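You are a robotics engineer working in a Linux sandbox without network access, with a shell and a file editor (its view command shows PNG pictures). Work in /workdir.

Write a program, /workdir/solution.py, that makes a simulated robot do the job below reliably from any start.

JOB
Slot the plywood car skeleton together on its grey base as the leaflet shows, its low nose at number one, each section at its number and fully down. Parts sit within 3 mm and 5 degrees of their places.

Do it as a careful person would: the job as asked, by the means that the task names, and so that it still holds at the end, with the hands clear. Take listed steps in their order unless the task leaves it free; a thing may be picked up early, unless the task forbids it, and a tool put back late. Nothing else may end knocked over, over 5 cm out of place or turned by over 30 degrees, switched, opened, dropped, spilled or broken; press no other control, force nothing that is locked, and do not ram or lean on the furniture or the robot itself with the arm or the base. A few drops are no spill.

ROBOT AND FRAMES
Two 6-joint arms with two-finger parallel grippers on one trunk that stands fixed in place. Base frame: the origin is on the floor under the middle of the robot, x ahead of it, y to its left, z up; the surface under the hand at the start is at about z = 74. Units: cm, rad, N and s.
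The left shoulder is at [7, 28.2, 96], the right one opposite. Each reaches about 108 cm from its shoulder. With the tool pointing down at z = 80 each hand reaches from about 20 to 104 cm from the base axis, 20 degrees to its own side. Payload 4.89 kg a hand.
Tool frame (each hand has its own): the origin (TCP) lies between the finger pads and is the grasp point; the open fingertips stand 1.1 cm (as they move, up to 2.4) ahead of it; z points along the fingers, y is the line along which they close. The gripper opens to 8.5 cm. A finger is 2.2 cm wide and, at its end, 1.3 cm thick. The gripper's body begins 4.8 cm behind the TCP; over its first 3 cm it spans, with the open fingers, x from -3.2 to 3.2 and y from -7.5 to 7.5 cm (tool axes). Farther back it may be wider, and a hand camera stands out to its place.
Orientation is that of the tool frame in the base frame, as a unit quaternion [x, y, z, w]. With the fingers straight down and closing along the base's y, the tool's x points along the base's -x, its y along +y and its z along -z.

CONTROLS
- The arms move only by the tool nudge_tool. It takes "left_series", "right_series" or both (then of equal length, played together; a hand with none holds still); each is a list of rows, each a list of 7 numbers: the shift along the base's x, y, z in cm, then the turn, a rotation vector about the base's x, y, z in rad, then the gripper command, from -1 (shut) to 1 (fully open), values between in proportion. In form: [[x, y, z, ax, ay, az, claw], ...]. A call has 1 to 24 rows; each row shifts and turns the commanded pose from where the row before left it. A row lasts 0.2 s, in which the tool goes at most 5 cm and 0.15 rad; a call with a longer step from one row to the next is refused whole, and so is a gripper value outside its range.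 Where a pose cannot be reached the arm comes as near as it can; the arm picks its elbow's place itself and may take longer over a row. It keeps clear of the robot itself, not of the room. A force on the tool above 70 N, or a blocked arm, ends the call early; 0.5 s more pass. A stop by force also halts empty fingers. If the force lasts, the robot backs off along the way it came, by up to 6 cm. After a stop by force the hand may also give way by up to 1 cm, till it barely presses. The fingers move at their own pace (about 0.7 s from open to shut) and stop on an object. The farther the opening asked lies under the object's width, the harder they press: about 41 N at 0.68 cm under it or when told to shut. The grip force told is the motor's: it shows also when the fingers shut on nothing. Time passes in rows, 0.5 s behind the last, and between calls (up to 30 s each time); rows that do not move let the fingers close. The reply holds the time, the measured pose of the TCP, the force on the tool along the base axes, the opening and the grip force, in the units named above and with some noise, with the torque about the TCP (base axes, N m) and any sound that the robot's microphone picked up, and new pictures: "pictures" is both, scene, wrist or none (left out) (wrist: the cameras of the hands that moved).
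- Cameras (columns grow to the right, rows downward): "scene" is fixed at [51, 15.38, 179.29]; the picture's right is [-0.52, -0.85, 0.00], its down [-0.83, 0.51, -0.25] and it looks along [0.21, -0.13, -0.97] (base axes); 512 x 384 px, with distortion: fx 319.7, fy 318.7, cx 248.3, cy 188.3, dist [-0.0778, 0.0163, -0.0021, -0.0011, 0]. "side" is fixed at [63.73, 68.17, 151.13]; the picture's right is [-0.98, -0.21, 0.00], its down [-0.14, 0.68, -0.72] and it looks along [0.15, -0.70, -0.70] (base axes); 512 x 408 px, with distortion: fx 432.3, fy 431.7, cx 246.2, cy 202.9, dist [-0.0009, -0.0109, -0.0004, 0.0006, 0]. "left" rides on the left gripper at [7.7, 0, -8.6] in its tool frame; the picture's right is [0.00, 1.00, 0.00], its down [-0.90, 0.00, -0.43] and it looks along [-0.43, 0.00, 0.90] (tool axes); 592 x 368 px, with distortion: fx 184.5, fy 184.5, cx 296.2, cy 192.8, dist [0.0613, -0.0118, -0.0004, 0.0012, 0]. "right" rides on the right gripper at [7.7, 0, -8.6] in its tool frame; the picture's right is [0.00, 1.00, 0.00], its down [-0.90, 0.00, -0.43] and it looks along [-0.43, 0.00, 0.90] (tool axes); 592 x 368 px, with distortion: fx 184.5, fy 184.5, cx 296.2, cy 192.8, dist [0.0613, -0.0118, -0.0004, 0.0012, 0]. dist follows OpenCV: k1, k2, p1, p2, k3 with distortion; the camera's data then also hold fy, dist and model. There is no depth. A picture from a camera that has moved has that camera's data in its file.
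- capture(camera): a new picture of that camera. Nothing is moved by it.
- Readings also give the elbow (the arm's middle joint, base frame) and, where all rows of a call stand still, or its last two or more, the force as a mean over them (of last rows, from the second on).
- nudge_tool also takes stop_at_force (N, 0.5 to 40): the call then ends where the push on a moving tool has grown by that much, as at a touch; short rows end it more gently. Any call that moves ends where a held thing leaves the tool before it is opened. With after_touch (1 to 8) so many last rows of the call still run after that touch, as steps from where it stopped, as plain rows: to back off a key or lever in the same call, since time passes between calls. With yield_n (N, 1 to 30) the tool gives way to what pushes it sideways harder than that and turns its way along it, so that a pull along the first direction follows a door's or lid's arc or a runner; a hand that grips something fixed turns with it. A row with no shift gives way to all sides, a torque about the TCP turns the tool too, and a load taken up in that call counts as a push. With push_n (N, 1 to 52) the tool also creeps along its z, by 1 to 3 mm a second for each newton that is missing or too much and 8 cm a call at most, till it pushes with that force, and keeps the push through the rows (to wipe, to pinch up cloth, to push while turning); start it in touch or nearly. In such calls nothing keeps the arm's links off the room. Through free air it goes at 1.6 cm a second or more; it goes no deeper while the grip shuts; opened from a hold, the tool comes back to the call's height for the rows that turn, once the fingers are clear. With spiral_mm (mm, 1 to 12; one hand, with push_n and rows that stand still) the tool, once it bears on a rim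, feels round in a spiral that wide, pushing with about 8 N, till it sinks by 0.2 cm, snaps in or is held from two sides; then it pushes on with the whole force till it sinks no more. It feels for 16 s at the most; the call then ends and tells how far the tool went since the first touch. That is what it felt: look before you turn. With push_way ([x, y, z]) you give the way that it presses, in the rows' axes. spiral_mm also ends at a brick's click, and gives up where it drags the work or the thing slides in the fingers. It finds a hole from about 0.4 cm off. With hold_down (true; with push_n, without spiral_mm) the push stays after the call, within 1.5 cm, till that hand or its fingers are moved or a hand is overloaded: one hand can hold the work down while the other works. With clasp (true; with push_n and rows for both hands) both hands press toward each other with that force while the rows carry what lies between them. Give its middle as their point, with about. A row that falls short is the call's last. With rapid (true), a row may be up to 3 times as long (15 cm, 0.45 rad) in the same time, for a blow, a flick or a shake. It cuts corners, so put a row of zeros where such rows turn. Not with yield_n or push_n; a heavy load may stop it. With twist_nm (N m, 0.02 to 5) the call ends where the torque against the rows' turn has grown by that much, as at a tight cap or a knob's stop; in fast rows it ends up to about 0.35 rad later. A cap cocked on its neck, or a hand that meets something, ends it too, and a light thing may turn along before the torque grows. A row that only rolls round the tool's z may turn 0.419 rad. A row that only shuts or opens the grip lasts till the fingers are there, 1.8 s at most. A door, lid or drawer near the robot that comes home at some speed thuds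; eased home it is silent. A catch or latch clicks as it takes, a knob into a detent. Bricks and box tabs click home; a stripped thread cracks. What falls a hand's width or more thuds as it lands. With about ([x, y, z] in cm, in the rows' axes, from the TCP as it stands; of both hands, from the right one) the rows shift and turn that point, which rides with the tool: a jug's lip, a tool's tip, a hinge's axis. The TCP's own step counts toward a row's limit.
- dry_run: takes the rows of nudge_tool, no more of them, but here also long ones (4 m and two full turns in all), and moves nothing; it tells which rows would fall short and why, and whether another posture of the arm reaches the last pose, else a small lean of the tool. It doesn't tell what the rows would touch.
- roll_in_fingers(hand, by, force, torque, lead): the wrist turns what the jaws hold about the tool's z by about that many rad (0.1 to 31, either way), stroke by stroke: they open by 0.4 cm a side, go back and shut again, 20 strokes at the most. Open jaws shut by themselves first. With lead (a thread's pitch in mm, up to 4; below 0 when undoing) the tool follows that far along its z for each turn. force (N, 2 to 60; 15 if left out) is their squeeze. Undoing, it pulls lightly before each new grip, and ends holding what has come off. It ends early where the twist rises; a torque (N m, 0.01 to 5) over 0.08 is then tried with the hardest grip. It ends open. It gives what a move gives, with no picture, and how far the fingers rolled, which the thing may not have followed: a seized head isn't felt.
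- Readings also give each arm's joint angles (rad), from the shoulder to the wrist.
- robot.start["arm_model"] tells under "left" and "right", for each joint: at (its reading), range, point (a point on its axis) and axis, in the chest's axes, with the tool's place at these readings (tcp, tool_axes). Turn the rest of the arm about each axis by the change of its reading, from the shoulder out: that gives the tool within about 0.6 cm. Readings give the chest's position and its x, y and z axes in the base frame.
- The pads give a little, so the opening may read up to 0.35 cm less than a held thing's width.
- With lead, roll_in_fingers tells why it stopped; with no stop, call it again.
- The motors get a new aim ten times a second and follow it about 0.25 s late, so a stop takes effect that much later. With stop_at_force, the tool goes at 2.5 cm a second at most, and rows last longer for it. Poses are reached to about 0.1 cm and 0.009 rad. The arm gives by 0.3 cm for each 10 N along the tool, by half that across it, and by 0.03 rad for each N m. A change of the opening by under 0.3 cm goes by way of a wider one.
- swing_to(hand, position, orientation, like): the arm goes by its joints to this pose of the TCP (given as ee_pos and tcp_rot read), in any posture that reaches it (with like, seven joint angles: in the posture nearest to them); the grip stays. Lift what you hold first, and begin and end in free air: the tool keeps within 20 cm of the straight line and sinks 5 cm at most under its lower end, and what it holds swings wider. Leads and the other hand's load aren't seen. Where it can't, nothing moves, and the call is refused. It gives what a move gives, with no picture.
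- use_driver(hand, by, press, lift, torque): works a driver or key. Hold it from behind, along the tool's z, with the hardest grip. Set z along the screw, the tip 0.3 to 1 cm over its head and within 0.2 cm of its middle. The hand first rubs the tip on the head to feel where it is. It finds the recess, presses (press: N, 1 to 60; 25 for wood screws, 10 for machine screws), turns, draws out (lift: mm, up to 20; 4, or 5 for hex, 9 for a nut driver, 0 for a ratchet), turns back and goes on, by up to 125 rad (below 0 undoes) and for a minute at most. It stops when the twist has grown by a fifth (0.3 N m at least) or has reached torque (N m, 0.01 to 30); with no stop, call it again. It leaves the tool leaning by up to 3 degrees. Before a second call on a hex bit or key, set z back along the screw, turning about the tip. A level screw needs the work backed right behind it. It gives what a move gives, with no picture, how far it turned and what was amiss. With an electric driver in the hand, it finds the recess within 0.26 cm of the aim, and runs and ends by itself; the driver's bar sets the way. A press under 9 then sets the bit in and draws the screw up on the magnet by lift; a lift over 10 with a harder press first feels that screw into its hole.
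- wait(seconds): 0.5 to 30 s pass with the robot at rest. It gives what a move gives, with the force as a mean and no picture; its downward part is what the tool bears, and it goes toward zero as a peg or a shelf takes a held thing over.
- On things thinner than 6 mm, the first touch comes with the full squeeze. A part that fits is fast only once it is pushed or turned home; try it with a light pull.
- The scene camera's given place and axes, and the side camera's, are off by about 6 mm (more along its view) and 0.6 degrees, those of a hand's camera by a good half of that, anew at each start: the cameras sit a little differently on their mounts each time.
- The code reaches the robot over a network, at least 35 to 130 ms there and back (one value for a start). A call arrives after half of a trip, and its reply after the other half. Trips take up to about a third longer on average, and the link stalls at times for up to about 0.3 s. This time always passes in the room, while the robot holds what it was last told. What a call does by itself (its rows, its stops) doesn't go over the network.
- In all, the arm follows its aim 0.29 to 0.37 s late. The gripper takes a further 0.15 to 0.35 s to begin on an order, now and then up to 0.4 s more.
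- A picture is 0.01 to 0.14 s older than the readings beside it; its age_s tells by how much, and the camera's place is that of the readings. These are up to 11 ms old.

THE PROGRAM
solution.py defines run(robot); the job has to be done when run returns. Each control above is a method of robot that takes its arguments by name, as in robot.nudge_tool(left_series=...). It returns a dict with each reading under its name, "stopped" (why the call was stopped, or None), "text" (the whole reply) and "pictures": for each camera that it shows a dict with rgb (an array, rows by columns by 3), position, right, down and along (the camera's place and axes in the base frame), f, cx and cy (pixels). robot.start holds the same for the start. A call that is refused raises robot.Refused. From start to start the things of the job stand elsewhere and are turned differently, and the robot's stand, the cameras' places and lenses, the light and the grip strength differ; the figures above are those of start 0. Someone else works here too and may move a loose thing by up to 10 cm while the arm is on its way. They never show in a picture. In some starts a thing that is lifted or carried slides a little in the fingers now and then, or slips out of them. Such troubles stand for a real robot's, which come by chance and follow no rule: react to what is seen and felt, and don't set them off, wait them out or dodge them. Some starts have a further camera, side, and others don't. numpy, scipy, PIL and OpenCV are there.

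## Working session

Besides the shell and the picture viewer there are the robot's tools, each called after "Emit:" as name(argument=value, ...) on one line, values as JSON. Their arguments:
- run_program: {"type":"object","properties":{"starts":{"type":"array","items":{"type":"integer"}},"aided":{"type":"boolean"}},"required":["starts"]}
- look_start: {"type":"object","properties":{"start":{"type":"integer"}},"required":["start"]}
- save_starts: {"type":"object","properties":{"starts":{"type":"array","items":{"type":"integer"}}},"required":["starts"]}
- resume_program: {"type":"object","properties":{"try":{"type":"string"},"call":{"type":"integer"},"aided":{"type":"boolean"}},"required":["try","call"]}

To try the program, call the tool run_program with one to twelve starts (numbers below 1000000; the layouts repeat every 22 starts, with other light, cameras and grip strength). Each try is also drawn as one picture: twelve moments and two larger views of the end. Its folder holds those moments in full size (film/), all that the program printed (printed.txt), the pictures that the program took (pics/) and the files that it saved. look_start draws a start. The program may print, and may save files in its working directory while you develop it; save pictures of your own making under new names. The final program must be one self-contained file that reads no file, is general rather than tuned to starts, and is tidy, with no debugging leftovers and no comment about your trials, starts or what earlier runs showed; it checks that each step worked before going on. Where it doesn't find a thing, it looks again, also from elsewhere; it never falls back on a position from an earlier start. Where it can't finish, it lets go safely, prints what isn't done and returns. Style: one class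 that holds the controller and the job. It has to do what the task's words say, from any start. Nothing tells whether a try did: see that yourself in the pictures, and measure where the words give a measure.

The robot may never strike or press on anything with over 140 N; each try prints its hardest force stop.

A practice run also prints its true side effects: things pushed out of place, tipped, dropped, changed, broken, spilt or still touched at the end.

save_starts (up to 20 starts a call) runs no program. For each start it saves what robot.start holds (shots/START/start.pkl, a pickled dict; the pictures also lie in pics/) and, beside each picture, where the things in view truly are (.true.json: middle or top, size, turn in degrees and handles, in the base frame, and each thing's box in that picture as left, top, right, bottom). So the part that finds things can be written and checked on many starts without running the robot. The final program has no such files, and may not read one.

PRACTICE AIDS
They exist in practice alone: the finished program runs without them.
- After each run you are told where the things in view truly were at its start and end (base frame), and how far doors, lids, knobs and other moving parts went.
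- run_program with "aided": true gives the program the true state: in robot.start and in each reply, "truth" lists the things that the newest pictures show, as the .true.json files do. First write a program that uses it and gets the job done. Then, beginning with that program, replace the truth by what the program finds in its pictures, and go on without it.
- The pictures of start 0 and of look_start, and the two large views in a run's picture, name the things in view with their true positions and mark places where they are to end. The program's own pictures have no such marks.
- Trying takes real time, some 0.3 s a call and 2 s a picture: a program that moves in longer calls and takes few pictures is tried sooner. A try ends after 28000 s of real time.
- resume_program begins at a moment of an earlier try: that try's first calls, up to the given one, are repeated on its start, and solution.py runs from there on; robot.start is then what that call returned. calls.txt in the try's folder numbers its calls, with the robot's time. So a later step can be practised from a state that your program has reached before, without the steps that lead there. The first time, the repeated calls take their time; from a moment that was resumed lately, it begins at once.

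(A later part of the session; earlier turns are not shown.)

View /workdir/w/a.png

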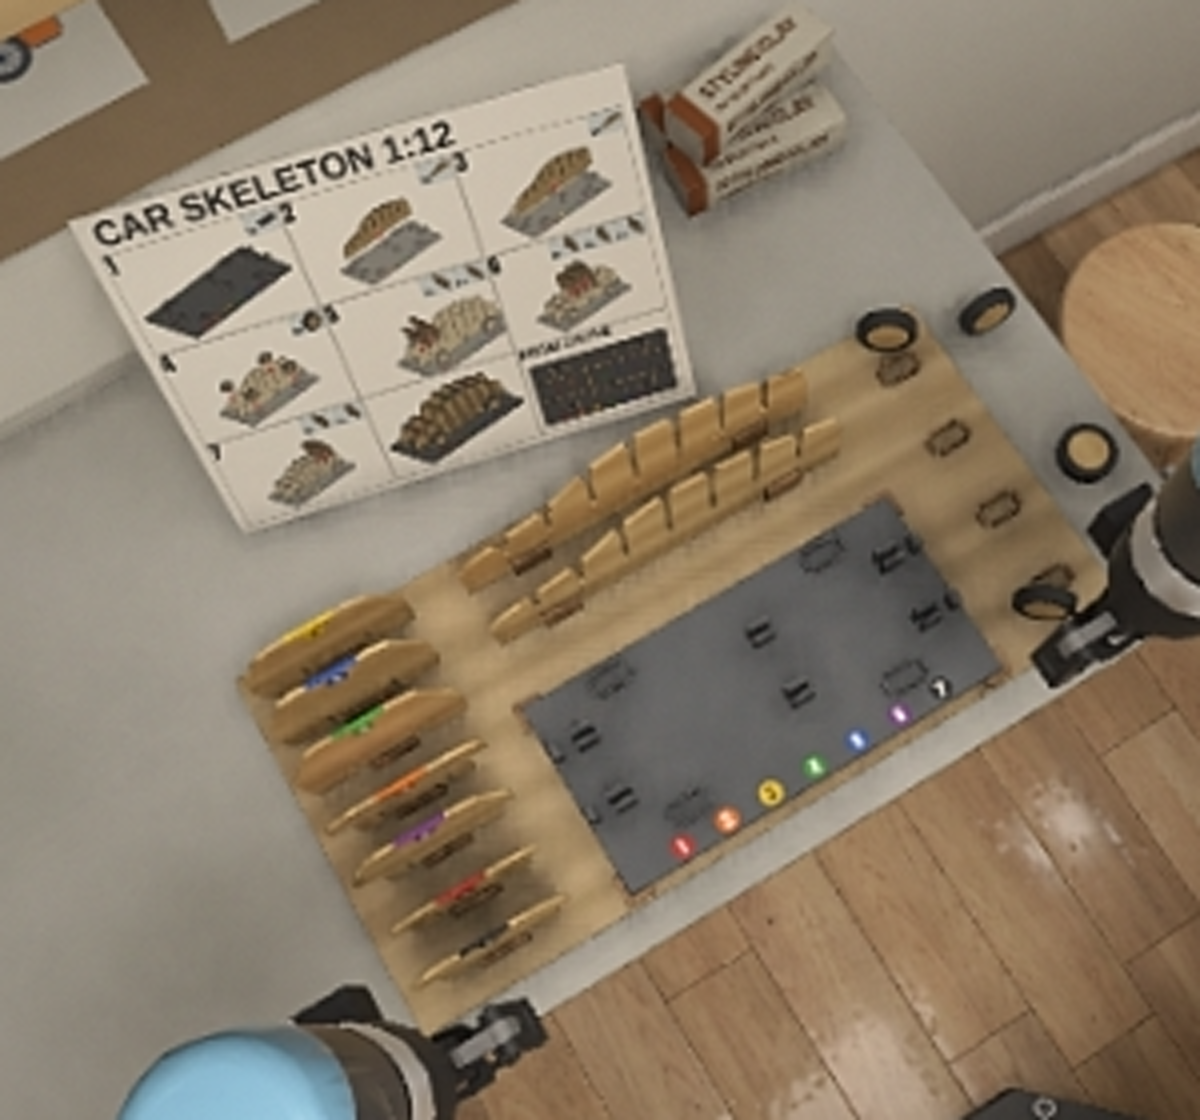

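View /workdir/w/b.png

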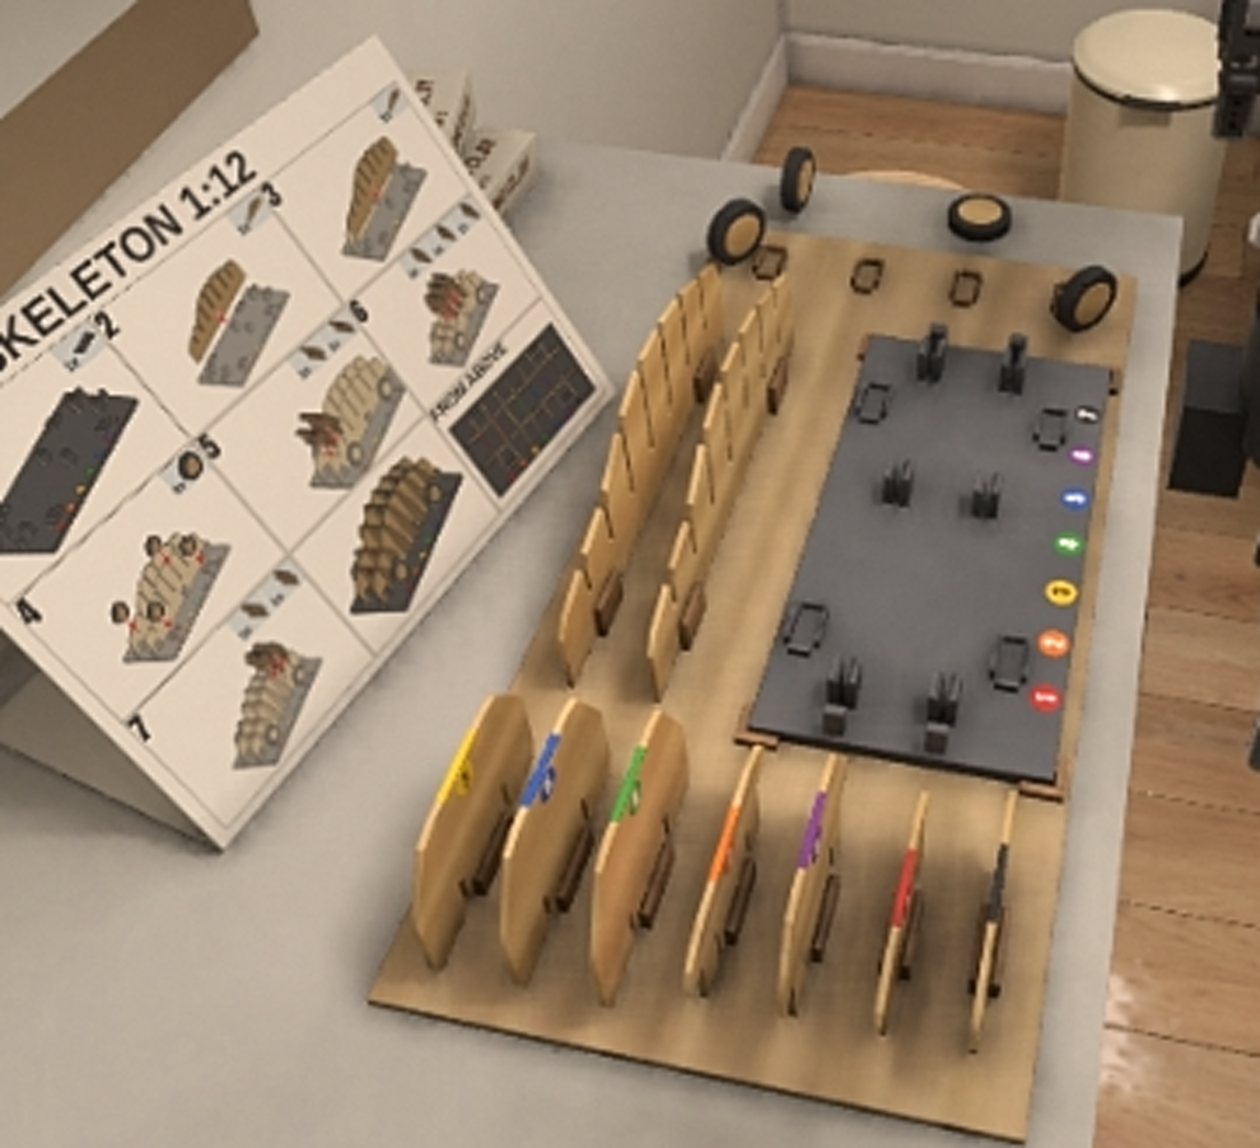

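```bash
cd /workdir; python3 - <<'E'
import json,glob,pickle
for s in range(20):
    d=pickle.load(open(f'/workdir/shots/{s}/start.pkl','rb'))
    th={}
    for f in glob.glob(f'/workdir/shots/{s}/pics/*.true.json'):
        for x in json.load(open(f))['things']:
            th[(x['name'],tuple(x['centre']))]=x
    print(s,list(d['pictures']),d['left_ee_pos'],d['right_ee_pos'], d['pictures']['scene']['position'])
    secs=[]
    for x in th.values():
        if 'section' in x['name']: secs.append((x['centre'],x['size'][2],x['yaw'],x['tilt'])); continue
        print('    ',x['name'],x['centre'],x['size'],x['yaw'],x['tilt'],x['foot_top_z'])
    print('     ',sorted(secs))
E
```

```text
0 ['scene', 'right', 'left', 'side'] [55.87, 32.23, 107.76] [58.15, -17.55, 100.69] [ 51.    15.38 179.29]
     wooden wheel disc [65.5, -23.4, 77.5] [5.4, 1.4, 5.4] -131.0 12 [74.3, 80.7]
     wooden wheel disc [75.5, -35.8, 74.7] [5.4, 1.4, 5.4] 178.0 90 [74.0, 75.4]
     wooden wheel disc [93.9, -26.0, 77.5] [5.4, 1.4, 5.4] 57.0 13 [74.3, 80.7]
     wooden wheel disc [91.1, -35.2, 76.7] [5.4, 1.4, 5.4] 86.0 0 [74.0, 79.4]
     plywood side profile [87.1, 0.5, 80.7] [34.0, 0.4, 11.8] -90.0 0 [74.8, 86.6]
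     plywood side profile [92.6, 0.5, 80.7] [34.0, 0.4, 11.8] -90.0 0 [74.8, 86.6]
     grey skeleton base [72.0, 0.5, 76.7] [36.4, 18.2, 3.8] -90.0 0 [74.8, 78.6]
     skeleton project board [79.1, 4.0, 75.7] [69.0, 34.5, 3.4] -90.0 0 [74.0, 77.4]
      [([65.0, 29.5, 78.7], 7.8, -90.0, 0), ([69.7, 29.5, 77.6], 5.6, -90.0, 0), ([74.4, 29.5, 79.5], 9.5, -90.0, 0), ([79.1, 29.5, 78.1], 6.6, -90.0, 0), ([83.8, 29.5, 80.1], 10.6, -90.0, 0), ([88.5, 29.5, 79.9], 10.3, -90.0, 0), ([93.2, 29.5, 79.4], 9.3, -90.0, 0)]
1 ['scene', 'right', 'left', 'side'] [54.55, 25.64, 109.13] [62.34, -25.75, 102.17] [ 67.53  -8.48 180.57]
     wooden wheel disc [94.7, -41.2, 76.7] [5.4, 1.4, 5.4] 28.0 0 [74.0, 79.4]
     wooden wheel disc [79.6, -40.7, 76.7] [5.4, 1.4, 5.4] -114.0 0 [74.0, 79.4]
     wooden wheel disc [100.1, -33.3, 77.5] [5.4, 1.4, 5.4] 74.0 16 [74.2, 80.9]
     wooden wheel disc [80.2, -27.0, 77.5] [5.4, 1.4, 5.4] 161.0 13 [74.3, 80.7]
     plywood side profile [92.1, -4.5, 80.7] [34.0, 0.4, 11.8] -90.0 0 [74.8, 86.6]
     plywood side profile [97.6, -4.5, 80.7] [34.0, 0.4, 11.8] -90.0 0 [74.8, 86.6]
     grey skeleton base [77.0, -4.5, 76.7] [36.4, 18.2, 3.8] -90.0 0 [74.8, 78.6]
     skeleton project board [84.1, -1.0, 75.7] [69.0, 34.5, 3.4] -90.0 0 [74.0, 77.4]
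      [([70.0, 24.5, 78.7], 7.8, -90.0, 0), ([74.7, 24.5, 77.6], 5.6, -90.0, 0), ([79.4, 24.5, 79.5], 9.5, -90.0, 0), ([84.1, 24.5, 78.1], 6.6, -90.0, 0), ([88.8, 24.5, 80.1], 10.6, -90.0, 0), ([93.5, 24.5, 79.9], 10.3, -90.0, 0), ([98.2, 24.5, 79.4], 9.3, -90.0, 0)]
2 ['scene', 'right', 'left', 'side'] [66.37, 33.14, 102.54] [62.93, -24.27, 99.08] [ 55.59 -31.57 180.15]
     wooden wheel disc [68.1, -35.6, 76.7] [5.4, 1.4, 5.4] -170.0 0 [74.0, 79.4]
     wooden wheel disc [94.1, -24.2, 77.5] [5.4, 1.4, 5.4] -50.0 13 [74.3, 80.7]
     wooden wheel disc [86.4, -35.2, 76.7] [5.4, 1.4, 5.4] 90.0 0 [74.0, 79.4]
     wooden wheel disc [61.9, -35.9, 76.7] [5.4, 1.4, 5.4] 65.0 0 [74.0, 79.4]
     plywood side profile [87.1, 0.5, 80.7] [34.0, 0.4, 11.8] -90.0 0 [74.8, 86.6]
     plywood side profile [92.6, 0.5, 80.7] [34.0, 0.4, 11.8] -90.0 0 [74.8, 86.6]
     grey skeleton base [72.0, 0.5, 76.7] [36.4, 18.2, 3.8] -90.0 0 [74.8, 78.6]
     skeleton project board [79.1, 4.0, 75.7] [69.0, 34.5, 3.4] -90.0 0 [74.0, 77.4]
      [([65.0, 29.5, 78.7], 7.8, -90.0, 0), ([69.7, 29.5, 77.6], 5.6, -90.0, 0), ([74.4, 29.5, 79.5], 9.5, -90.0, 0), ([79.1, 29.5, 78.1], 6.6, -90.0, 0), ([83.8, 29.5, 80.1], 10.6, -90.0, 0), ([88.5, 29.5, 79.9], 10.3, -90.0, 0), ([93.2, 29.5, 79.4], 9.3, -90.0, 0)]
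3 ['scene', 'right', 'left', 'side'] [69.43, 28.84, 99.23] [59.33, -35.32, 106.2] [ 52.44 -39.94 180.63]
     wooden wheel disc [64.4, -44.8, 76.7] [5.4, 1.4, 5.4] 24.0 0 [74.0, 79.4]
     wooden wheel disc [94.3, -33.0, 77.5] [5.4, 1.4, 5.4] -99.0 23 [74.0, 81.0]
     wooden wheel disc [100.5, -11.3, 76.7] [5.4, 1.4, 5.4] -120.0 0 [74.0, 79.4]
     wooden wheel disc [78.0, -32.2, 77.5] [5.4, 1.4, 5.4] -151.0 13 [74.3, 80.7]
     plywood side profile [87.1, -9.5, 80.7] [34.0, 0.4, 11.8] -90.0 0 [74.8, 86.6]
     plywood side profile [92.6, -9.5, 80.7] [34.0, 0.4, 11.8] -90.0 0 [74.8, 86.6]
     grey skeleton base [72.0, -9.5, 76.7] [36.4, 18.2, 3.8] -90.0 0 [74.8, 78.6]
     skeleton project board [79.1, -6.0, 75.7] [69.0, 34.5, 3.4] -90.0 0 [74.0, 77.4]
      [([65.0, 19.5, 78.7], 7.8, -90.0, 0), ([69.7, 19.5, 77.6], 5.6, -90.0, 0), ([74.4, 19.5, 79.5], 9.5, -90.0, 0), ([79.1, 19.5, 78.1], 6.6, -90.0, 0), ([83.8, 19.5, 80.1], 10.6, -90.0, 0), ([88.5, 19.5, 79.9], 10.3, -90.0, 0), ([93.2, 19.5, 79.4], 9.3, -90.0, 0)]
4 ['scene', 'right', 'left', 'side'] [61.55, 44.02, 106.13] [55.3, -8.92, 109.34] [ 62.74  18.02 178.88]
     wooden wheel disc [88.7, -17.2, 77.5] [5.4, 1.4, 5.4] -45.0 13 [74.3, 80.7]
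     wooden wheel disc [95.5, -18.6, 77.5] [5.4, 1.4, 5.4] -139.0 8 [74.4, 80.6]
     wooden wheel disc [73.7, -24.8, 76.7] [5.4, 1.4, 5.4] -156.0 0 [74.0, 79.4]
     wooden wheel disc [72.9, -12.4, 77.5] [5.4, 1.4, 5.4] 13.0 8 [74.4, 80.6]
     plywood side profile [87.1, 10.5, 80.7] [34.0, 0.4, 11.8] -90.0 0 [74.8, 86.6]
     plywood side profile [92.6, 10.5, 80.7] [34.0, 0.4, 11.8] -90.0 0 [74.8, 86.6]
     grey skeleton base [72.0, 10.5, 76.7] [36.4, 18.2, 3.8] -90.0 0 [74.8, 78.6]
      [([65.0, 39.5, 78.7], 7.8, -90.0, 0), ([69.7, 39.5, 77.6], 5.6, -90.0, 0), ([74.4, 39.5, 79.5], 9.5, -90.0, 0), ([79.1, 39.5, 78.1], 6.6, -90.0, 0), ([83.8, 39.5, 80.1], 10.6, -90.0, 0), ([88.5, 39.5, 79.9], 10.3, -90.0, 0), ([93.2, 39.5, 79.4], 9.3, -90.0, 0)]
5 ['scene', 'right', 'left', 'side'] [71.4, 35.48, 100.79] [52.78, -18.91, 104.87] [ 52.9    0.86 183.87]
     wooden wheel disc [64.1, -35.1, 76.7] [5.4, 1.4, 5.4] 119.0 0 [74.0, 79.4]
     wooden wheel disc [94.7, -27.3, 77.5] [5.4, 1.4, 5.4] 9.0 9 [74.4, 80.6]
     wooden wheel disc [83.8, -35.9, 76.7] [5.4, 1.4, 5.4] -117.0 0 [74.0, 79.4]
     wooden wheel disc [88.0, -29.0, 77.5] [5.4, 1.4, 5.4] 50.0 8 [74.4, 80.6]
     plywood side profile [87.1, 0.5, 80.7] [34.0, 0.4, 11.8] -90.0 0 [74.8, 86.6]
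     plywood side profile [92.6, 0.5, 80.7] [34.0, 0.4, 11.8] -90.0 0 [74.8, 86.6]
     grey skeleton base [72.0, 0.5, 76.7] [36.4, 18.2, 3.8] -90.0 0 [74.8, 78.6]
     skeleton project board [79.1, 4.0, 75.7] [69.0, 34.5, 3.4] -90.0 0 [74.0, 77.4]
      [([65.0, 29.5, 78.7], 7.8, -90.0, 0), ([69.7, 29.5, 77.6], 5.6, -90.0, 0), ([74.4, 29.5, 79.5], 9.5, -90.0, 0), ([79.1, 29.5, 78.1], 6.6, -90.0, 0), ([83.8, 29.5, 80.1], 10.6, -90.0, 0), ([88.5, 29.5, 79.9], 10.3, -90.0, 0), ([93.2, 29.5, 79.4], 9.3, -90.0, 0)]
6 ['scene', 'right', 'left', 'side'] [69.07, 40.52, 105.33] [55.51, -7.78, 104.06] [ 52.94 -11.79 179.15]
     wooden wheel disc [64.4, -18.0, 77.5] [5.4, 1.4, 5.4] 16.0 8 [74.4, 80.6]
     wooden wheel disc [75.1, -30.1, 74.7] [5.4, 1.4, 5.4] -18.0 90 [74.0, 75.4]
     wooden wheel disc [94.4, -21.9, 77.5] [5.4, 1.4, 5.4] -71.0 21 [74.0, 81.0]
     wooden wheel disc [88.0, -19.2, 77.5] [5.4, 1.4, 5.4] 78.0 17 [74.1, 80.9]
     plywood side profile [87.1, 5.5, 80.7] [34.0, 0.4, 11.8] -90.0 0 [74.8, 86.6]
     plywood side profile [92.6, 5.5, 80.7] [34.0, 0.4, 11.8] -90.0 0 [74.8, 86.6]
     grey skeleton base [72.0, 5.5, 76.7] [36.4, 18.2, 3.8] -90.0 0 [74.8, 78.6]
     skeleton project board [79.1, 9.0, 75.7] [69.0, 34.5, 3.4] -90.0 0 [74.0, 77.4]
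      [([65.0, 34.5, 78.7], 7.8, -90.0, 0), ([69.7, 34.5, 77.6], 5.6, -90.0, 0), ([74.4, 34.5, 79.5], 9.5, -90.0, 0), ([79.1, 34.5, 78.1], 6.6, -90.0, 0), ([83.8, 34.5, 80.1], 10.6, -90.0, 0), ([88.5, 34.5, 79.9], 10.3, -90.0, 0), ([93.2, 34.5, 79.4], 9.3, -90.0, 0)]
7 ['scene', 'right', 'left', 'side'] [52.19, 20.45, 103.14] [53.94, -28.68, 99.09] [ 61.19   7.85 182.  ]
     wooden wheel disc [79.1, -40.3, 76.7] [5.4, 1.4, 5.4] -60.0 0 [74.0, 79.4]
     wooden wheel disc [102.2, -29.4, 76.7] [5.4, 1.4, 5.4] 91.0 0 [74.0, 79.4]
     wooden wheel disc [67.9, -39.3, 76.7] [5.4, 1.4, 5.4] -118.0 0 [74.0, 79.4]
     wooden wheel disc [70.4, -30.7, 77.5] [5.4, 1.4, 5.4] 149.0 13 [74.3, 80.7]
     plywood side profile [87.1, -4.5, 80.7] [34.0, 0.4, 11.8] -90.0 0 [74.8, 86.6]
     plywood side profile [92.6, -4.5, 80.7] [34.0, 0.4, 11.8] -90.0 0 [74.8, 86.6]
     grey skeleton base [72.0, -4.5, 76.7] [36.4, 18.2, 3.8] -90.0 0 [74.8, 78.6]
     skeleton project board [79.1, -1.0, 75.7] [69.0, 34.5, 3.4] -90.0 0 [74.0, 77.4]
      [([65.0, 24.5, 78.7], 7.8, -90.0, 0), ([69.7, 24.5, 77.6], 5.6, -90.0, 0), ([74.4, 24.5, 79.5], 9.5, -90.0, 0), ([79.1, 24.5, 78.1], 6.6, -90.0, 0), ([83.8, 24.5, 80.1], 10.6, -90.0, 0), ([88.5, 24.5, 79.9], 10.3, -90.0, 0), ([93.2, 24.5, 79.4], 9.3, -90.0, 0)]
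8 ['scene', 'right', 'left', 'side'] [60.26, 30.04, 100.1] [68.73, -30.21, 104.23] [ 38.5    9.46 175.14]
     wooden wheel disc [60.0, -32.6, 76.7] [5.4, 1.4, 5.4] -78.0 0 [74.0, 79.4]
     wooden wheel disc [79.3, -33.7, 77.5] [5.4, 1.4, 5.4] -4.0 9 [74.4, 80.6]
     wooden wheel disc [102.3, -24.8, 74.7] [5.4, 1.4, 5.4] -106.0 90 [74.0, 75.4]
     wooden wheel disc [90.1, 1.2, 77.5] [5.4, 1.4, 5.4] -92.0 7 [74.4, 80.5]
     plywood side profile [87.1, -4.5, 80.7] [34.0, 0.4, 11.8] -90.0 0 [74.8, 86.6]
     plywood side profile [92.6, -4.5, 80.7] [34.0, 0.4, 11.8] -90.0 0 [74.8, 86.6]
     grey skeleton base [72.0, -4.5, 76.7] [36.4, 18.2, 3.8] -90.0 0 [74.8, 78.6]
     skeleton project board [79.1, -1.0, 75.7] [69.0, 34.5, 3.4] -90.0 0 [74.0, 77.4]
      [([65.0, 24.5, 78.7], 7.8, -90.0, 0), ([69.7, 24.5, 77.6], 5.6, -90.0, 0), ([74.4, 24.5, 79.5], 9.5, -90.0, 0), ([79.1, 24.5, 78.1], 6.6, -90.0, 0), ([83.8, 24.5, 80.1], 10.6, -90.0, 0), ([88.5, 24.5, 79.9], 10.3, -90.0, 0), ([93.2, 24.5, 79.4], 9.3, -90.0, 0)]
9 ['scene', 'right', 'left', 'side'] [64.5, 44.13, 106.9] [54.43, -13.36, 107.39] [ 57.16  -3.79 182.42]
     wooden wheel disc [62.6, -23.4, 77.5] [5.4, 1.4, 5.4] -26.0 8 [74.4, 80.6]
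     wooden wheel disc [78.2, -23.0, 77.5] [5.4, 1.4, 5.4] 178.0 9 [74.4, 80.6]
     wooden wheel disc [80.9, -36.4, 76.7] [5.4, 1.4, 5.4] -43.0 0 [74.0, 79.4]
     wooden wheel disc [97.5, -17.4, 76.7] [5.4, 1.4, 5.4] -78.0 0 [74.0, 79.4]
     plywood side profile [87.1, 0.5, 80.7] [34.0, 0.4, 11.8] -90.0 0 [74.8, 86.6]
     plywood side profile [92.6, 0.5, 80.7] [34.0, 0.4, 11.8] -90.0 0 [74.8, 86.6]
     grey skeleton base [72.0, 0.5, 76.7] [36.4, 18.2, 3.8] -90.0 0 [74.8, 78.6]
     skeleton project board [79.1, 4.0, 75.7] [69.0, 34.5, 3.4] -90.0 0 [74.0, 77.4]
      [([65.0, 29.5, 78.7], 7.8, -90.0, 0), ([69.7, 29.5, 77.6], 5.6, -90.0, 0), ([74.4, 29.5, 79.5], 9.5, -90.0, 0), ([79.1, 29.5, 78.1], 6.6, -90.0, 0), ([83.8, 29.5, 80.1], 10.6, -90.0, 0), ([88.5, 29.5, 79.9], 10.3, -90.0, 0), ([93.2, 29.5, 79.4], 9.3, -90.0, 0)]
10 ['scene', 'right', 'left', 'side'] [60.77, 36.22, 99.37] [55.05, -10.68, 99.19] [ 51.78   8.81 175.39]
     wooden wheel disc [83.9, -15.9, 77.5] [5.4, 1.4, 5.4] -107.0 16 [74.2, 80.8]
     wooden wheel disc [71.7, -22.7, 77.5] [5.4, 1.4, 5.4] -56.0 12 [74.3, 80.7]
     wooden wheel disc [101.8, -19.3, 76.7] [5.4, 1.4, 5.4] -115.0 0 [74.0, 79.4]
     wooden wheel disc [91.8, -20.5, 77.5] [5.4, 1.4, 5.4] 104.0 20 [74.0, 81.0]
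     plywood side profile [87.1, 0.5, 80.7] [34.0, 0.4, 11.8] -90.0 0 [74.8, 86.6]
     plywood side profile [92.6, 0.5, 80.7] [34.0, 0.4, 11.8] -90.0 0 [74.8, 86.6]
     grey skeleton base [72.0, 0.5, 76.7] [36.4, 18.2, 3.8] -90.0 0 [74.8, 78.6]
     skeleton project board [79.1, 4.0, 75.7] [69.0, 34.5, 3.4] -90.0 0 [74.0, 77.4]
      [([65.0, 29.5, 78.7], 7.8, -90.0, 0), ([69.7, 29.5, 77.6], 5.6, -90.0, 0), ([74.4, 29.5, 79.5], 9.5, -90.0, 0), ([79.1, 29.5, 78.1], 6.6, -90.0, 0), ([83.8, 29.5, 80.1], 10.6, -90.0, 0), ([88.5, 29.5, 79.9], 10.3, -90.0, 0), ([93.2, 29.5, 79.4], 9.3, -90.0, 0)]
11 ['scene', 'right', 'left', 'side'] [67.63, 32.05, 102.25] [52.87, -18.63, 105.12] [ 60.92  -6.28 177.43]
     wooden wheel disc [94.1, -33.6, 77.5] [5.4, 1.4, 5.4] 3.0 9 [74.4, 80.6]
     wooden wheel disc [66.7, -31.0, 77.5] [5.4, 1.4, 5.4] 12.0 8 [74.4, 80.6]
     wooden wheel disc [79.2, -35.5, 77.5] [5.4, 1.4, 5.4] -109.0 16 [74.2, 80.8]
     wooden wheel disc [96.1, -17.7, 77.5] [5.4, 1.4, 5.4] 76.0 8 [74.4, 80.6]
     plywood side profile [87.1, -9.5, 80.7] [34.0, 0.4, 11.8] -90.0 0 [74.8, 86.6]
     plywood side profile [92.6, -9.5, 80.7] [34.0, 0.4, 11.8] -90.0 0 [74.8, 86.6]
     grey skeleton base [72.0, -9.5, 76.7] [36.4, 18.2, 3.8] -90.0 0 [74.8, 78.6]
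     skeleton project board [79.1, -6.0, 75.7] [69.0, 34.5, 3.4] -90.0 0 [74.0, 77.4]
      [([65.0, 19.5, 78.7], 7.8, -90.0, 0), ([69.7, 19.5, 77.6], 5.6, -90.0, 0), ([74.4, 19.5, 79.5], 9.5, -90.0, 0), ([79.1, 19.5, 78.1], 6.6, -90.0, 0), ([83.8, 19.5, 80.1], 10.6, -90.0, 0), ([88.5, 19.5, 79.9], 10.3, -90.0, 0), ([93.2, 19.5, 79.4], 9.3, -90.0, 0)]
12 ['scene', 'right', 'left', 'side'] [68.87, 35.27, 103.78] [53.69, -16.11, 99.32] [ 58.45   7.57 181.24]
     wooden wheel disc [92.3, -35.6, 76.7] [5.4, 1.4, 5.4] 1.0 0 [74.0, 79.4]
     wooden wheel disc [82.3, -14.8, 77.5] [5.4, 1.4, 5.4] 103.0 157 [73.9, 81.0]
     wooden wheel disc [93.9, -29.1, 77.5] [5.4, 1.4, 5.4] 46.0 6 [74.5, 80.5]
     wooden wheel disc [71.1, -35.3, 76.7] [5.4, 1.4, 5.4] 49.0 0 [74.0, 79.4]
     plywood side profile [87.1, 0.5, 80.7] [34.0, 0.4, 11.8] -90.0 0 [74.8, 86.6]
     plywood side profile [92.6, 0.5, 80.7] [34.0, 0.4, 11.8] -90.0 0 [74.8, 86.6]
     grey skeleton base [72.0, 0.5, 76.7] [36.4, 18.2, 3.8] -90.0 0 [74.8, 78.6]
     skeleton project board [79.1, 4.0, 75.7] [69.0, 34.5, 3.4] -90.0 0 [74.0, 77.4]
      [([65.0, 29.5, 78.7], 7.8, -90.0, 0), ([69.7, 29.5, 77.6], 5.6, -90.0, 0), ([74.4, 29.5, 79.5], 9.5, -90.0, 0), ([79.1, 29.5, 78.1], 6.6, -90.0, 0), ([83.8, 29.5, 80.1], 10.6, -90.0, 0), ([88.5, 29.5, 79.9], 10.3, -90.0, 0), ([93.2, 29.5, 79.4], 9.3, -90.0, 0)]
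13 ['scene', 'right', 'left', 'side'] [57.96, 38.15, 105.81] [52.06, -20.77, 108.9] [ 57.22  21.16 177.42]
     wooden wheel disc [69.2, -21.1, 77.5] [5.4, 1.4, 5.4] -16.0 9 [74.4, 80.6]
     wooden wheel disc [93.2, -34.6, 76.7] [5.4, 1.4, 5.4] -142.0 0 [74.0, 79.4]
     wooden wheel disc [84.0, -35.3, 76.7] [5.4, 1.4, 5.4] -96.0 0 [74.0, 79.4]
     wooden wheel disc [80.1, -28.5, 77.5] [5.4, 1.4, 5.4] 68.0 15 [74.2, 80.8]
     plywood side profile [87.1, 0.5, 80.7] [34.0, 0.4, 11.8] -90.0 0 [74.8, 86.6]
     plywood side profile [92.6, 0.5, 80.7] [34.0, 0.4, 11.8] -90.0 0 [74.8, 86.6]
     grey skeleton base [72.0, 0.5, 76.7] [36.4, 18.2, 3.8] -90.0 0 [74.8, 78.6]
      [([65.0, 29.5, 78.7], 7.8, -90.0, 0), ([69.7, 29.5, 77.6], 5.6, -90.0, 0), ([74.4, 29.5, 79.5], 9.5, -90.0, 0), ([79.1, 29.5, 78.1], 6.6, -90.0, 0), ([83.8, 29.5, 80.1], 10.6, -90.0, 0), ([88.5, 29.5, 79.9], 10.3, -90.0, 0), ([93.2, 29.5, 79.4], 9.3, -90.0, 0)]
14 ['scene', 'right', 'left', 'side'] [53.97, 15.11, 104.47] [56.0, -23.3, 108.84] [ 36.91 -18.5  213.59]
     wooden wheel disc [70.2, -43.3, 76.7] [5.4, 1.4, 5.4] 55.0 0 [74.0, 79.4]
     wooden wheel disc [102.6, -22.2, 76.7] [5.4, 1.4, 5.4] 40.0 0 [74.0, 79.4]
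     wooden wheel disc [59.8, -13.3, 76.7] [5.4, 1.4, 5.4] -88.0 0 [74.0, 79.4]
     wooden wheel disc [103.0, -32.1, 76.7] [5.4, 1.4, 5.4] 5.0 0 [74.0, 79.4]
     plywood side profile [87.1, -9.5, 80.7] [34.0, 0.4, 11.8] -90.0 0 [74.8, 86.6]
     plywood side profile [92.6, -9.5, 80.7] [34.0, 0.4, 11.8] -90.0 0 [74.8, 86.6]
     grey skeleton base [72.0, -9.5, 76.7] [36.4, 18.2, 3.8] -90.0 0 [74.8, 78.6]
     skeleton project board [79.1, -6.0, 75.7] [69.0, 34.5, 3.4] -90.0 0 [74.0, 77.4]
      [([65.0, 19.5, 78.7], 7.8, -90.0, 0), ([69.7, 19.5, 77.6], 5.6, -90.0, 0), ([74.4, 19.5, 79.5], 9.5, -90.0, 0), ([79.1, 19.5, 78.1], 6.6, -90.0, 0), ([83.8, 19.5, 80.1], 10.6, -90.0, 0), ([88.5, 19.5, 79.9], 10.3, -90.0, 0), ([93.2, 19.5, 79.4], 9.3, -90.0, 0)]
15 ['scene', 'right', 'left', 'side'] [62.86, 23.73, 108.16] [54.53, -31.68, 106.9] [ 56.19 -10.86 184.13]
     wooden wheel disc [81.6, -38.3, 77.5] [5.4, 1.4, 5.4] 113.0 10 [74.4, 80.6]
     wooden wheel disc [63.5, -45.9, 76.7] [5.4, 1.4, 5.4] -38.0 0 [74.0, 79.4]
     wooden wheel disc [98.4, -45.4, 76.7] [5.4, 1.4, 5.4] 43.0 0 [74.0, 79.4]
     wooden wheel disc [72.2, -44.9, 76.7] [5.4, 1.4, 5.4] -130.0 0 [74.0, 79.4]
     plywood side profile [87.1, -9.5, 80.7] [34.0, 0.4, 11.8] -90.0 0 [74.8, 86.6]
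     plywood side profile [92.6, -9.5, 80.7] [34.0, 0.4, 11.8] -90.0 0 [74.8, 86.6]
     grey skeleton base [72.0, -9.5, 76.7] [36.4, 18.2, 3.8] -90.0 0 [74.8, 78.6]
      [([65.0, 19.5, 78.7], 7.8, -90.0, 0), ([69.7, 19.5, 77.6], 5.6, -90.0, 0), ([74.4, 19.5, 79.5], 9.5, -90.0, 0), ([79.1, 19.5, 78.1], 6.6, -90.0, 0), ([83.8, 19.5, 80.1], 10.6, -90.0, 0), ([88.5, 19.5, 79.9], 10.3, -90.0, 0), ([93.2, 19.5, 79.4], 9.3, -90.0, 0)]
16 ['scene', 'right', 'left', 'side'] [55.11, 30.0, 106.16] [53.46, -16.92, 104.93] [ 59.15 -14.31 180.72]
     wooden wheel disc [67.5, -29.5, 77.5] [5.4, 1.4, 5.4] 29.0 13 [74.3, 80.7]
     wooden wheel disc [87.6, -35.2, 76.7] [5.4, 1.4, 5.4] 143.0 0 [74.0, 79.4]
     wooden wheel disc [76.1, -22.2, 77.5] [5.4, 1.4, 5.4] 33.0 4 [74.6, 80.4]
     wooden wheel disc [69.4, -22.5, 77.5] [5.4, 1.4, 5.4] -145.0 8 [74.4, 80.6]
     plywood side profile [87.1, 0.5, 80.7] [34.0, 0.4, 11.8] -90.0 0 [74.8, 86.6]
     plywood side profile [92.6, 0.5, 80.7] [34.0, 0.4, 11.8] -90.0 0 [74.8, 86.6]
     grey skeleton base [72.0, 0.5, 76.7] [36.4, 18.2, 3.8] -90.0 0 [74.8, 78.6]
      [([65.0, 29.5, 78.7], 7.8, -90.0, 0), ([69.7, 29.5, 77.6], 5.6, -90.0, 0), ([74.4, 29.5, 79.5], 9.5, -90.0, 0), ([79.1, 29.5, 78.1], 6.6, -90.0, 0), ([83.8, 29.5, 80.1], 10.6, -90.0, 0), ([88.5, 29.5, 79.9], 10.3, -90.0, 0), ([93.2, 29.5, 79.4], 9.3, -90.0, 0)]
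17 ['scene', 'right', 'left', 'side'] [53.23, 17.56, 104.04] [66.82, -26.11, 102.33] [ 63.38  23.62 177.24]
     wooden wheel disc [98.2, -29.5, 76.7] [5.4, 1.4, 5.4] 116.0 0 [74.0, 79.4]
     wooden wheel disc [72.4, -40.7, 76.7] [5.4, 1.4, 5.4] 0.0 0 [74.0, 79.4]
     wooden wheel disc [95.3, -39.0, 76.7] [5.4, 1.4, 5.4] 100.0 0 [74.0, 79.4]
     wooden wheel disc [89.0, -40.7, 76.7] [5.4, 1.4, 5.4] 120.0 0 [74.0, 79.4]
     plywood side profile [87.1, -4.5, 80.7] [34.0, 0.4, 11.8] -90.0 0 [74.8, 86.6]
     plywood side profile [92.6, -4.5, 80.7] [34.0, 0.4, 11.8] -90.0 0 [74.8, 86.6]
     grey skeleton base [72.0, -4.5, 76.7] [36.4, 18.2, 3.8] -90.0 0 [74.8, 78.6]
     skeleton project board [79.1, -1.0, 75.7] [69.0, 34.5, 3.4] -90.0 0 [74.0, 77.4]
      [([65.0, 24.5, 78.7], 7.8, -90.0, 0), ([69.7, 24.5, 77.6], 5.6, -90.0, 0), ([74.4, 24.5, 79.5], 9.5, -90.0, 0), ([79.1, 24.5, 78.1], 6.6, -90.0, 0), ([83.8, 24.5, 80.1], 10.6, -90.0, 0), ([88.5, 24.5, 79.9], 10.3, -90.0, 0), ([93.2, 24.5, 79.4], 9.3, -90.0, 0)]
18 ['scene', 'right', 'left', 'side'] [49.4, 42.09, 105.69] [59.54, -15.78, 99.18] [ 43.92 -12.45 213.75]
     wooden wheel disc [83.8, -8.5, 77.5] [5.4, 1.4, 5.4] 84.0 25 [73.9, 81.1]
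     wooden wheel disc [66.2, -29.3, 76.7] [5.4, 1.4, 5.4] 134.0 0 [74.0, 79.4]
     wooden wheel disc [84.0, -15.1, 77.5] [5.4, 1.4, 5.4] 7.0 9 [74.4, 80.6]
     wooden wheel disc [97.5, 9.6, 76.7] [5.4, 1.4, 5.4] -98.0 0 [74.0, 79.4]
     plywood side profile [87.1, 5.5, 80.7] [34.0, 0.4, 11.8] -90.0 0 [74.8, 86.6]
     plywood side profile [92.6, 5.5, 80.7] [34.0, 0.4, 11.8] -90.0 0 [74.8, 86.6]
     grey skeleton base [72.0, 5.5, 76.7] [36.4, 18.2, 3.8] -90.0 0 [74.8, 78.6]
     skeleton project board [79.1, 9.0, 75.7] [69.0, 34.5, 3.4] -90.0 0 [74.0, 77.4]
      [([65.0, 34.5, 78.7], 7.8, -90.0, 0), ([69.7, 34.5, 77.6], 5.6, -90.0, 0), ([74.4, 34.5, 79.5], 9.5, -90.0, 0), ([79.1, 34.5, 78.1], 6.6, -90.0, 0), ([83.8, 34.5, 80.1], 10.6, -90.0, 0), ([88.5, 34.5, 79.9], 10.3, -90.0, 0), ([93.2, 34.5, 79.4], 9.3, -90.0, 0)]
19 ['scene', 'right', 'left', 'side'] [57.39, 25.47, 104.1] [53.87, -15.42, 105.74] [ 49.62 -47.85 212.4 ]
     wooden wheel disc [64.2, -34.8, 76.7] [5.4, 1.4, 5.4] 16.0 0 [74.0, 79.4]
     wooden wheel disc [72.7, -28.9, 77.5] [5.4, 1.4, 5.4] 89.0 7 [74.4, 80.5]
     wooden wheel disc [101.1, -28.0, 76.7] [5.4, 1.4, 5.4] -86.0 0 [74.0, 79.4]
     wooden wheel disc [82.6, -34.3, 76.7] [5.4, 1.4, 5.4] 26.0 0 [74.0, 79.4]
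     plywood side profile [87.1, 0.5, 80.7] [34.0, 0.4, 11.8] -90.0 0 [74.8, 86.6]
     plywood side profile [92.6, 0.5, 80.7] [34.0, 0.4, 11.8] -90.0 0 [74.8, 86.6]
     grey skeleton base [72.0, 0.5, 76.7] [36.4, 18.2, 3.8] -90.0 0 [74.8, 78.6]
     skeleton project board [79.1, 4.0, 75.7] [69.0, 34.5, 3.4] -90.0 0 [74.0, 77.4]
      [([65.0, 29.5, 78.7], 7.8, -90.0, 0), ([69.7, 29.5, 77.6], 5.6, -90.0, 0), ([74.4, 29.5, 79.5], 9.5, -90.0, 0), ([79.1, 29.5, 78.1], 6.6, -90.0, 0), ([83.8, 29.5, 80.1], 10.6, -90.0, 0), ([88.5, 29.5, 79.9], 10.3, -90.0, 0), ([93.2, 29.5, 79.4], 9.3, -90.0, 0)]
```

```bash
cd /workdir; python3 - <<'E'
import cv2,numpy as np
for k in range(2):
    ims=[cv2.imread(f'shots/{s}/pics/000_scene.png') for s in range(k*10,k*10+10)]
    print([i.shape for i in ims])
    ims=[cv2.resize(i,(512,384)) for i in ims]+[np.zeros((384,512,3),np.uint8)]*2
    cv2.imwrite(f'w/m{k}.png',np.vstack([np.hstack(ims[r*4:r*4+4]) for r in range(3)]))
E
```

```text
[(384, 512, 3), (384, 512, 3), (384, 512, 3), (384, 512, 3), (384, 512, 3), (384, 512, 3), (384, 512, 3), (384, 512, 3), (384, 512, 3), (384, 512, 3)]
[(384, 512, 3), (384, 512, 3), (384, 512, 3), (384, 512, 3), (384, 512, 3), (384, 512, 3), (384, 512, 3), (384, 512, 3), (384, 512, 3), (384, 512, 3)]
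```

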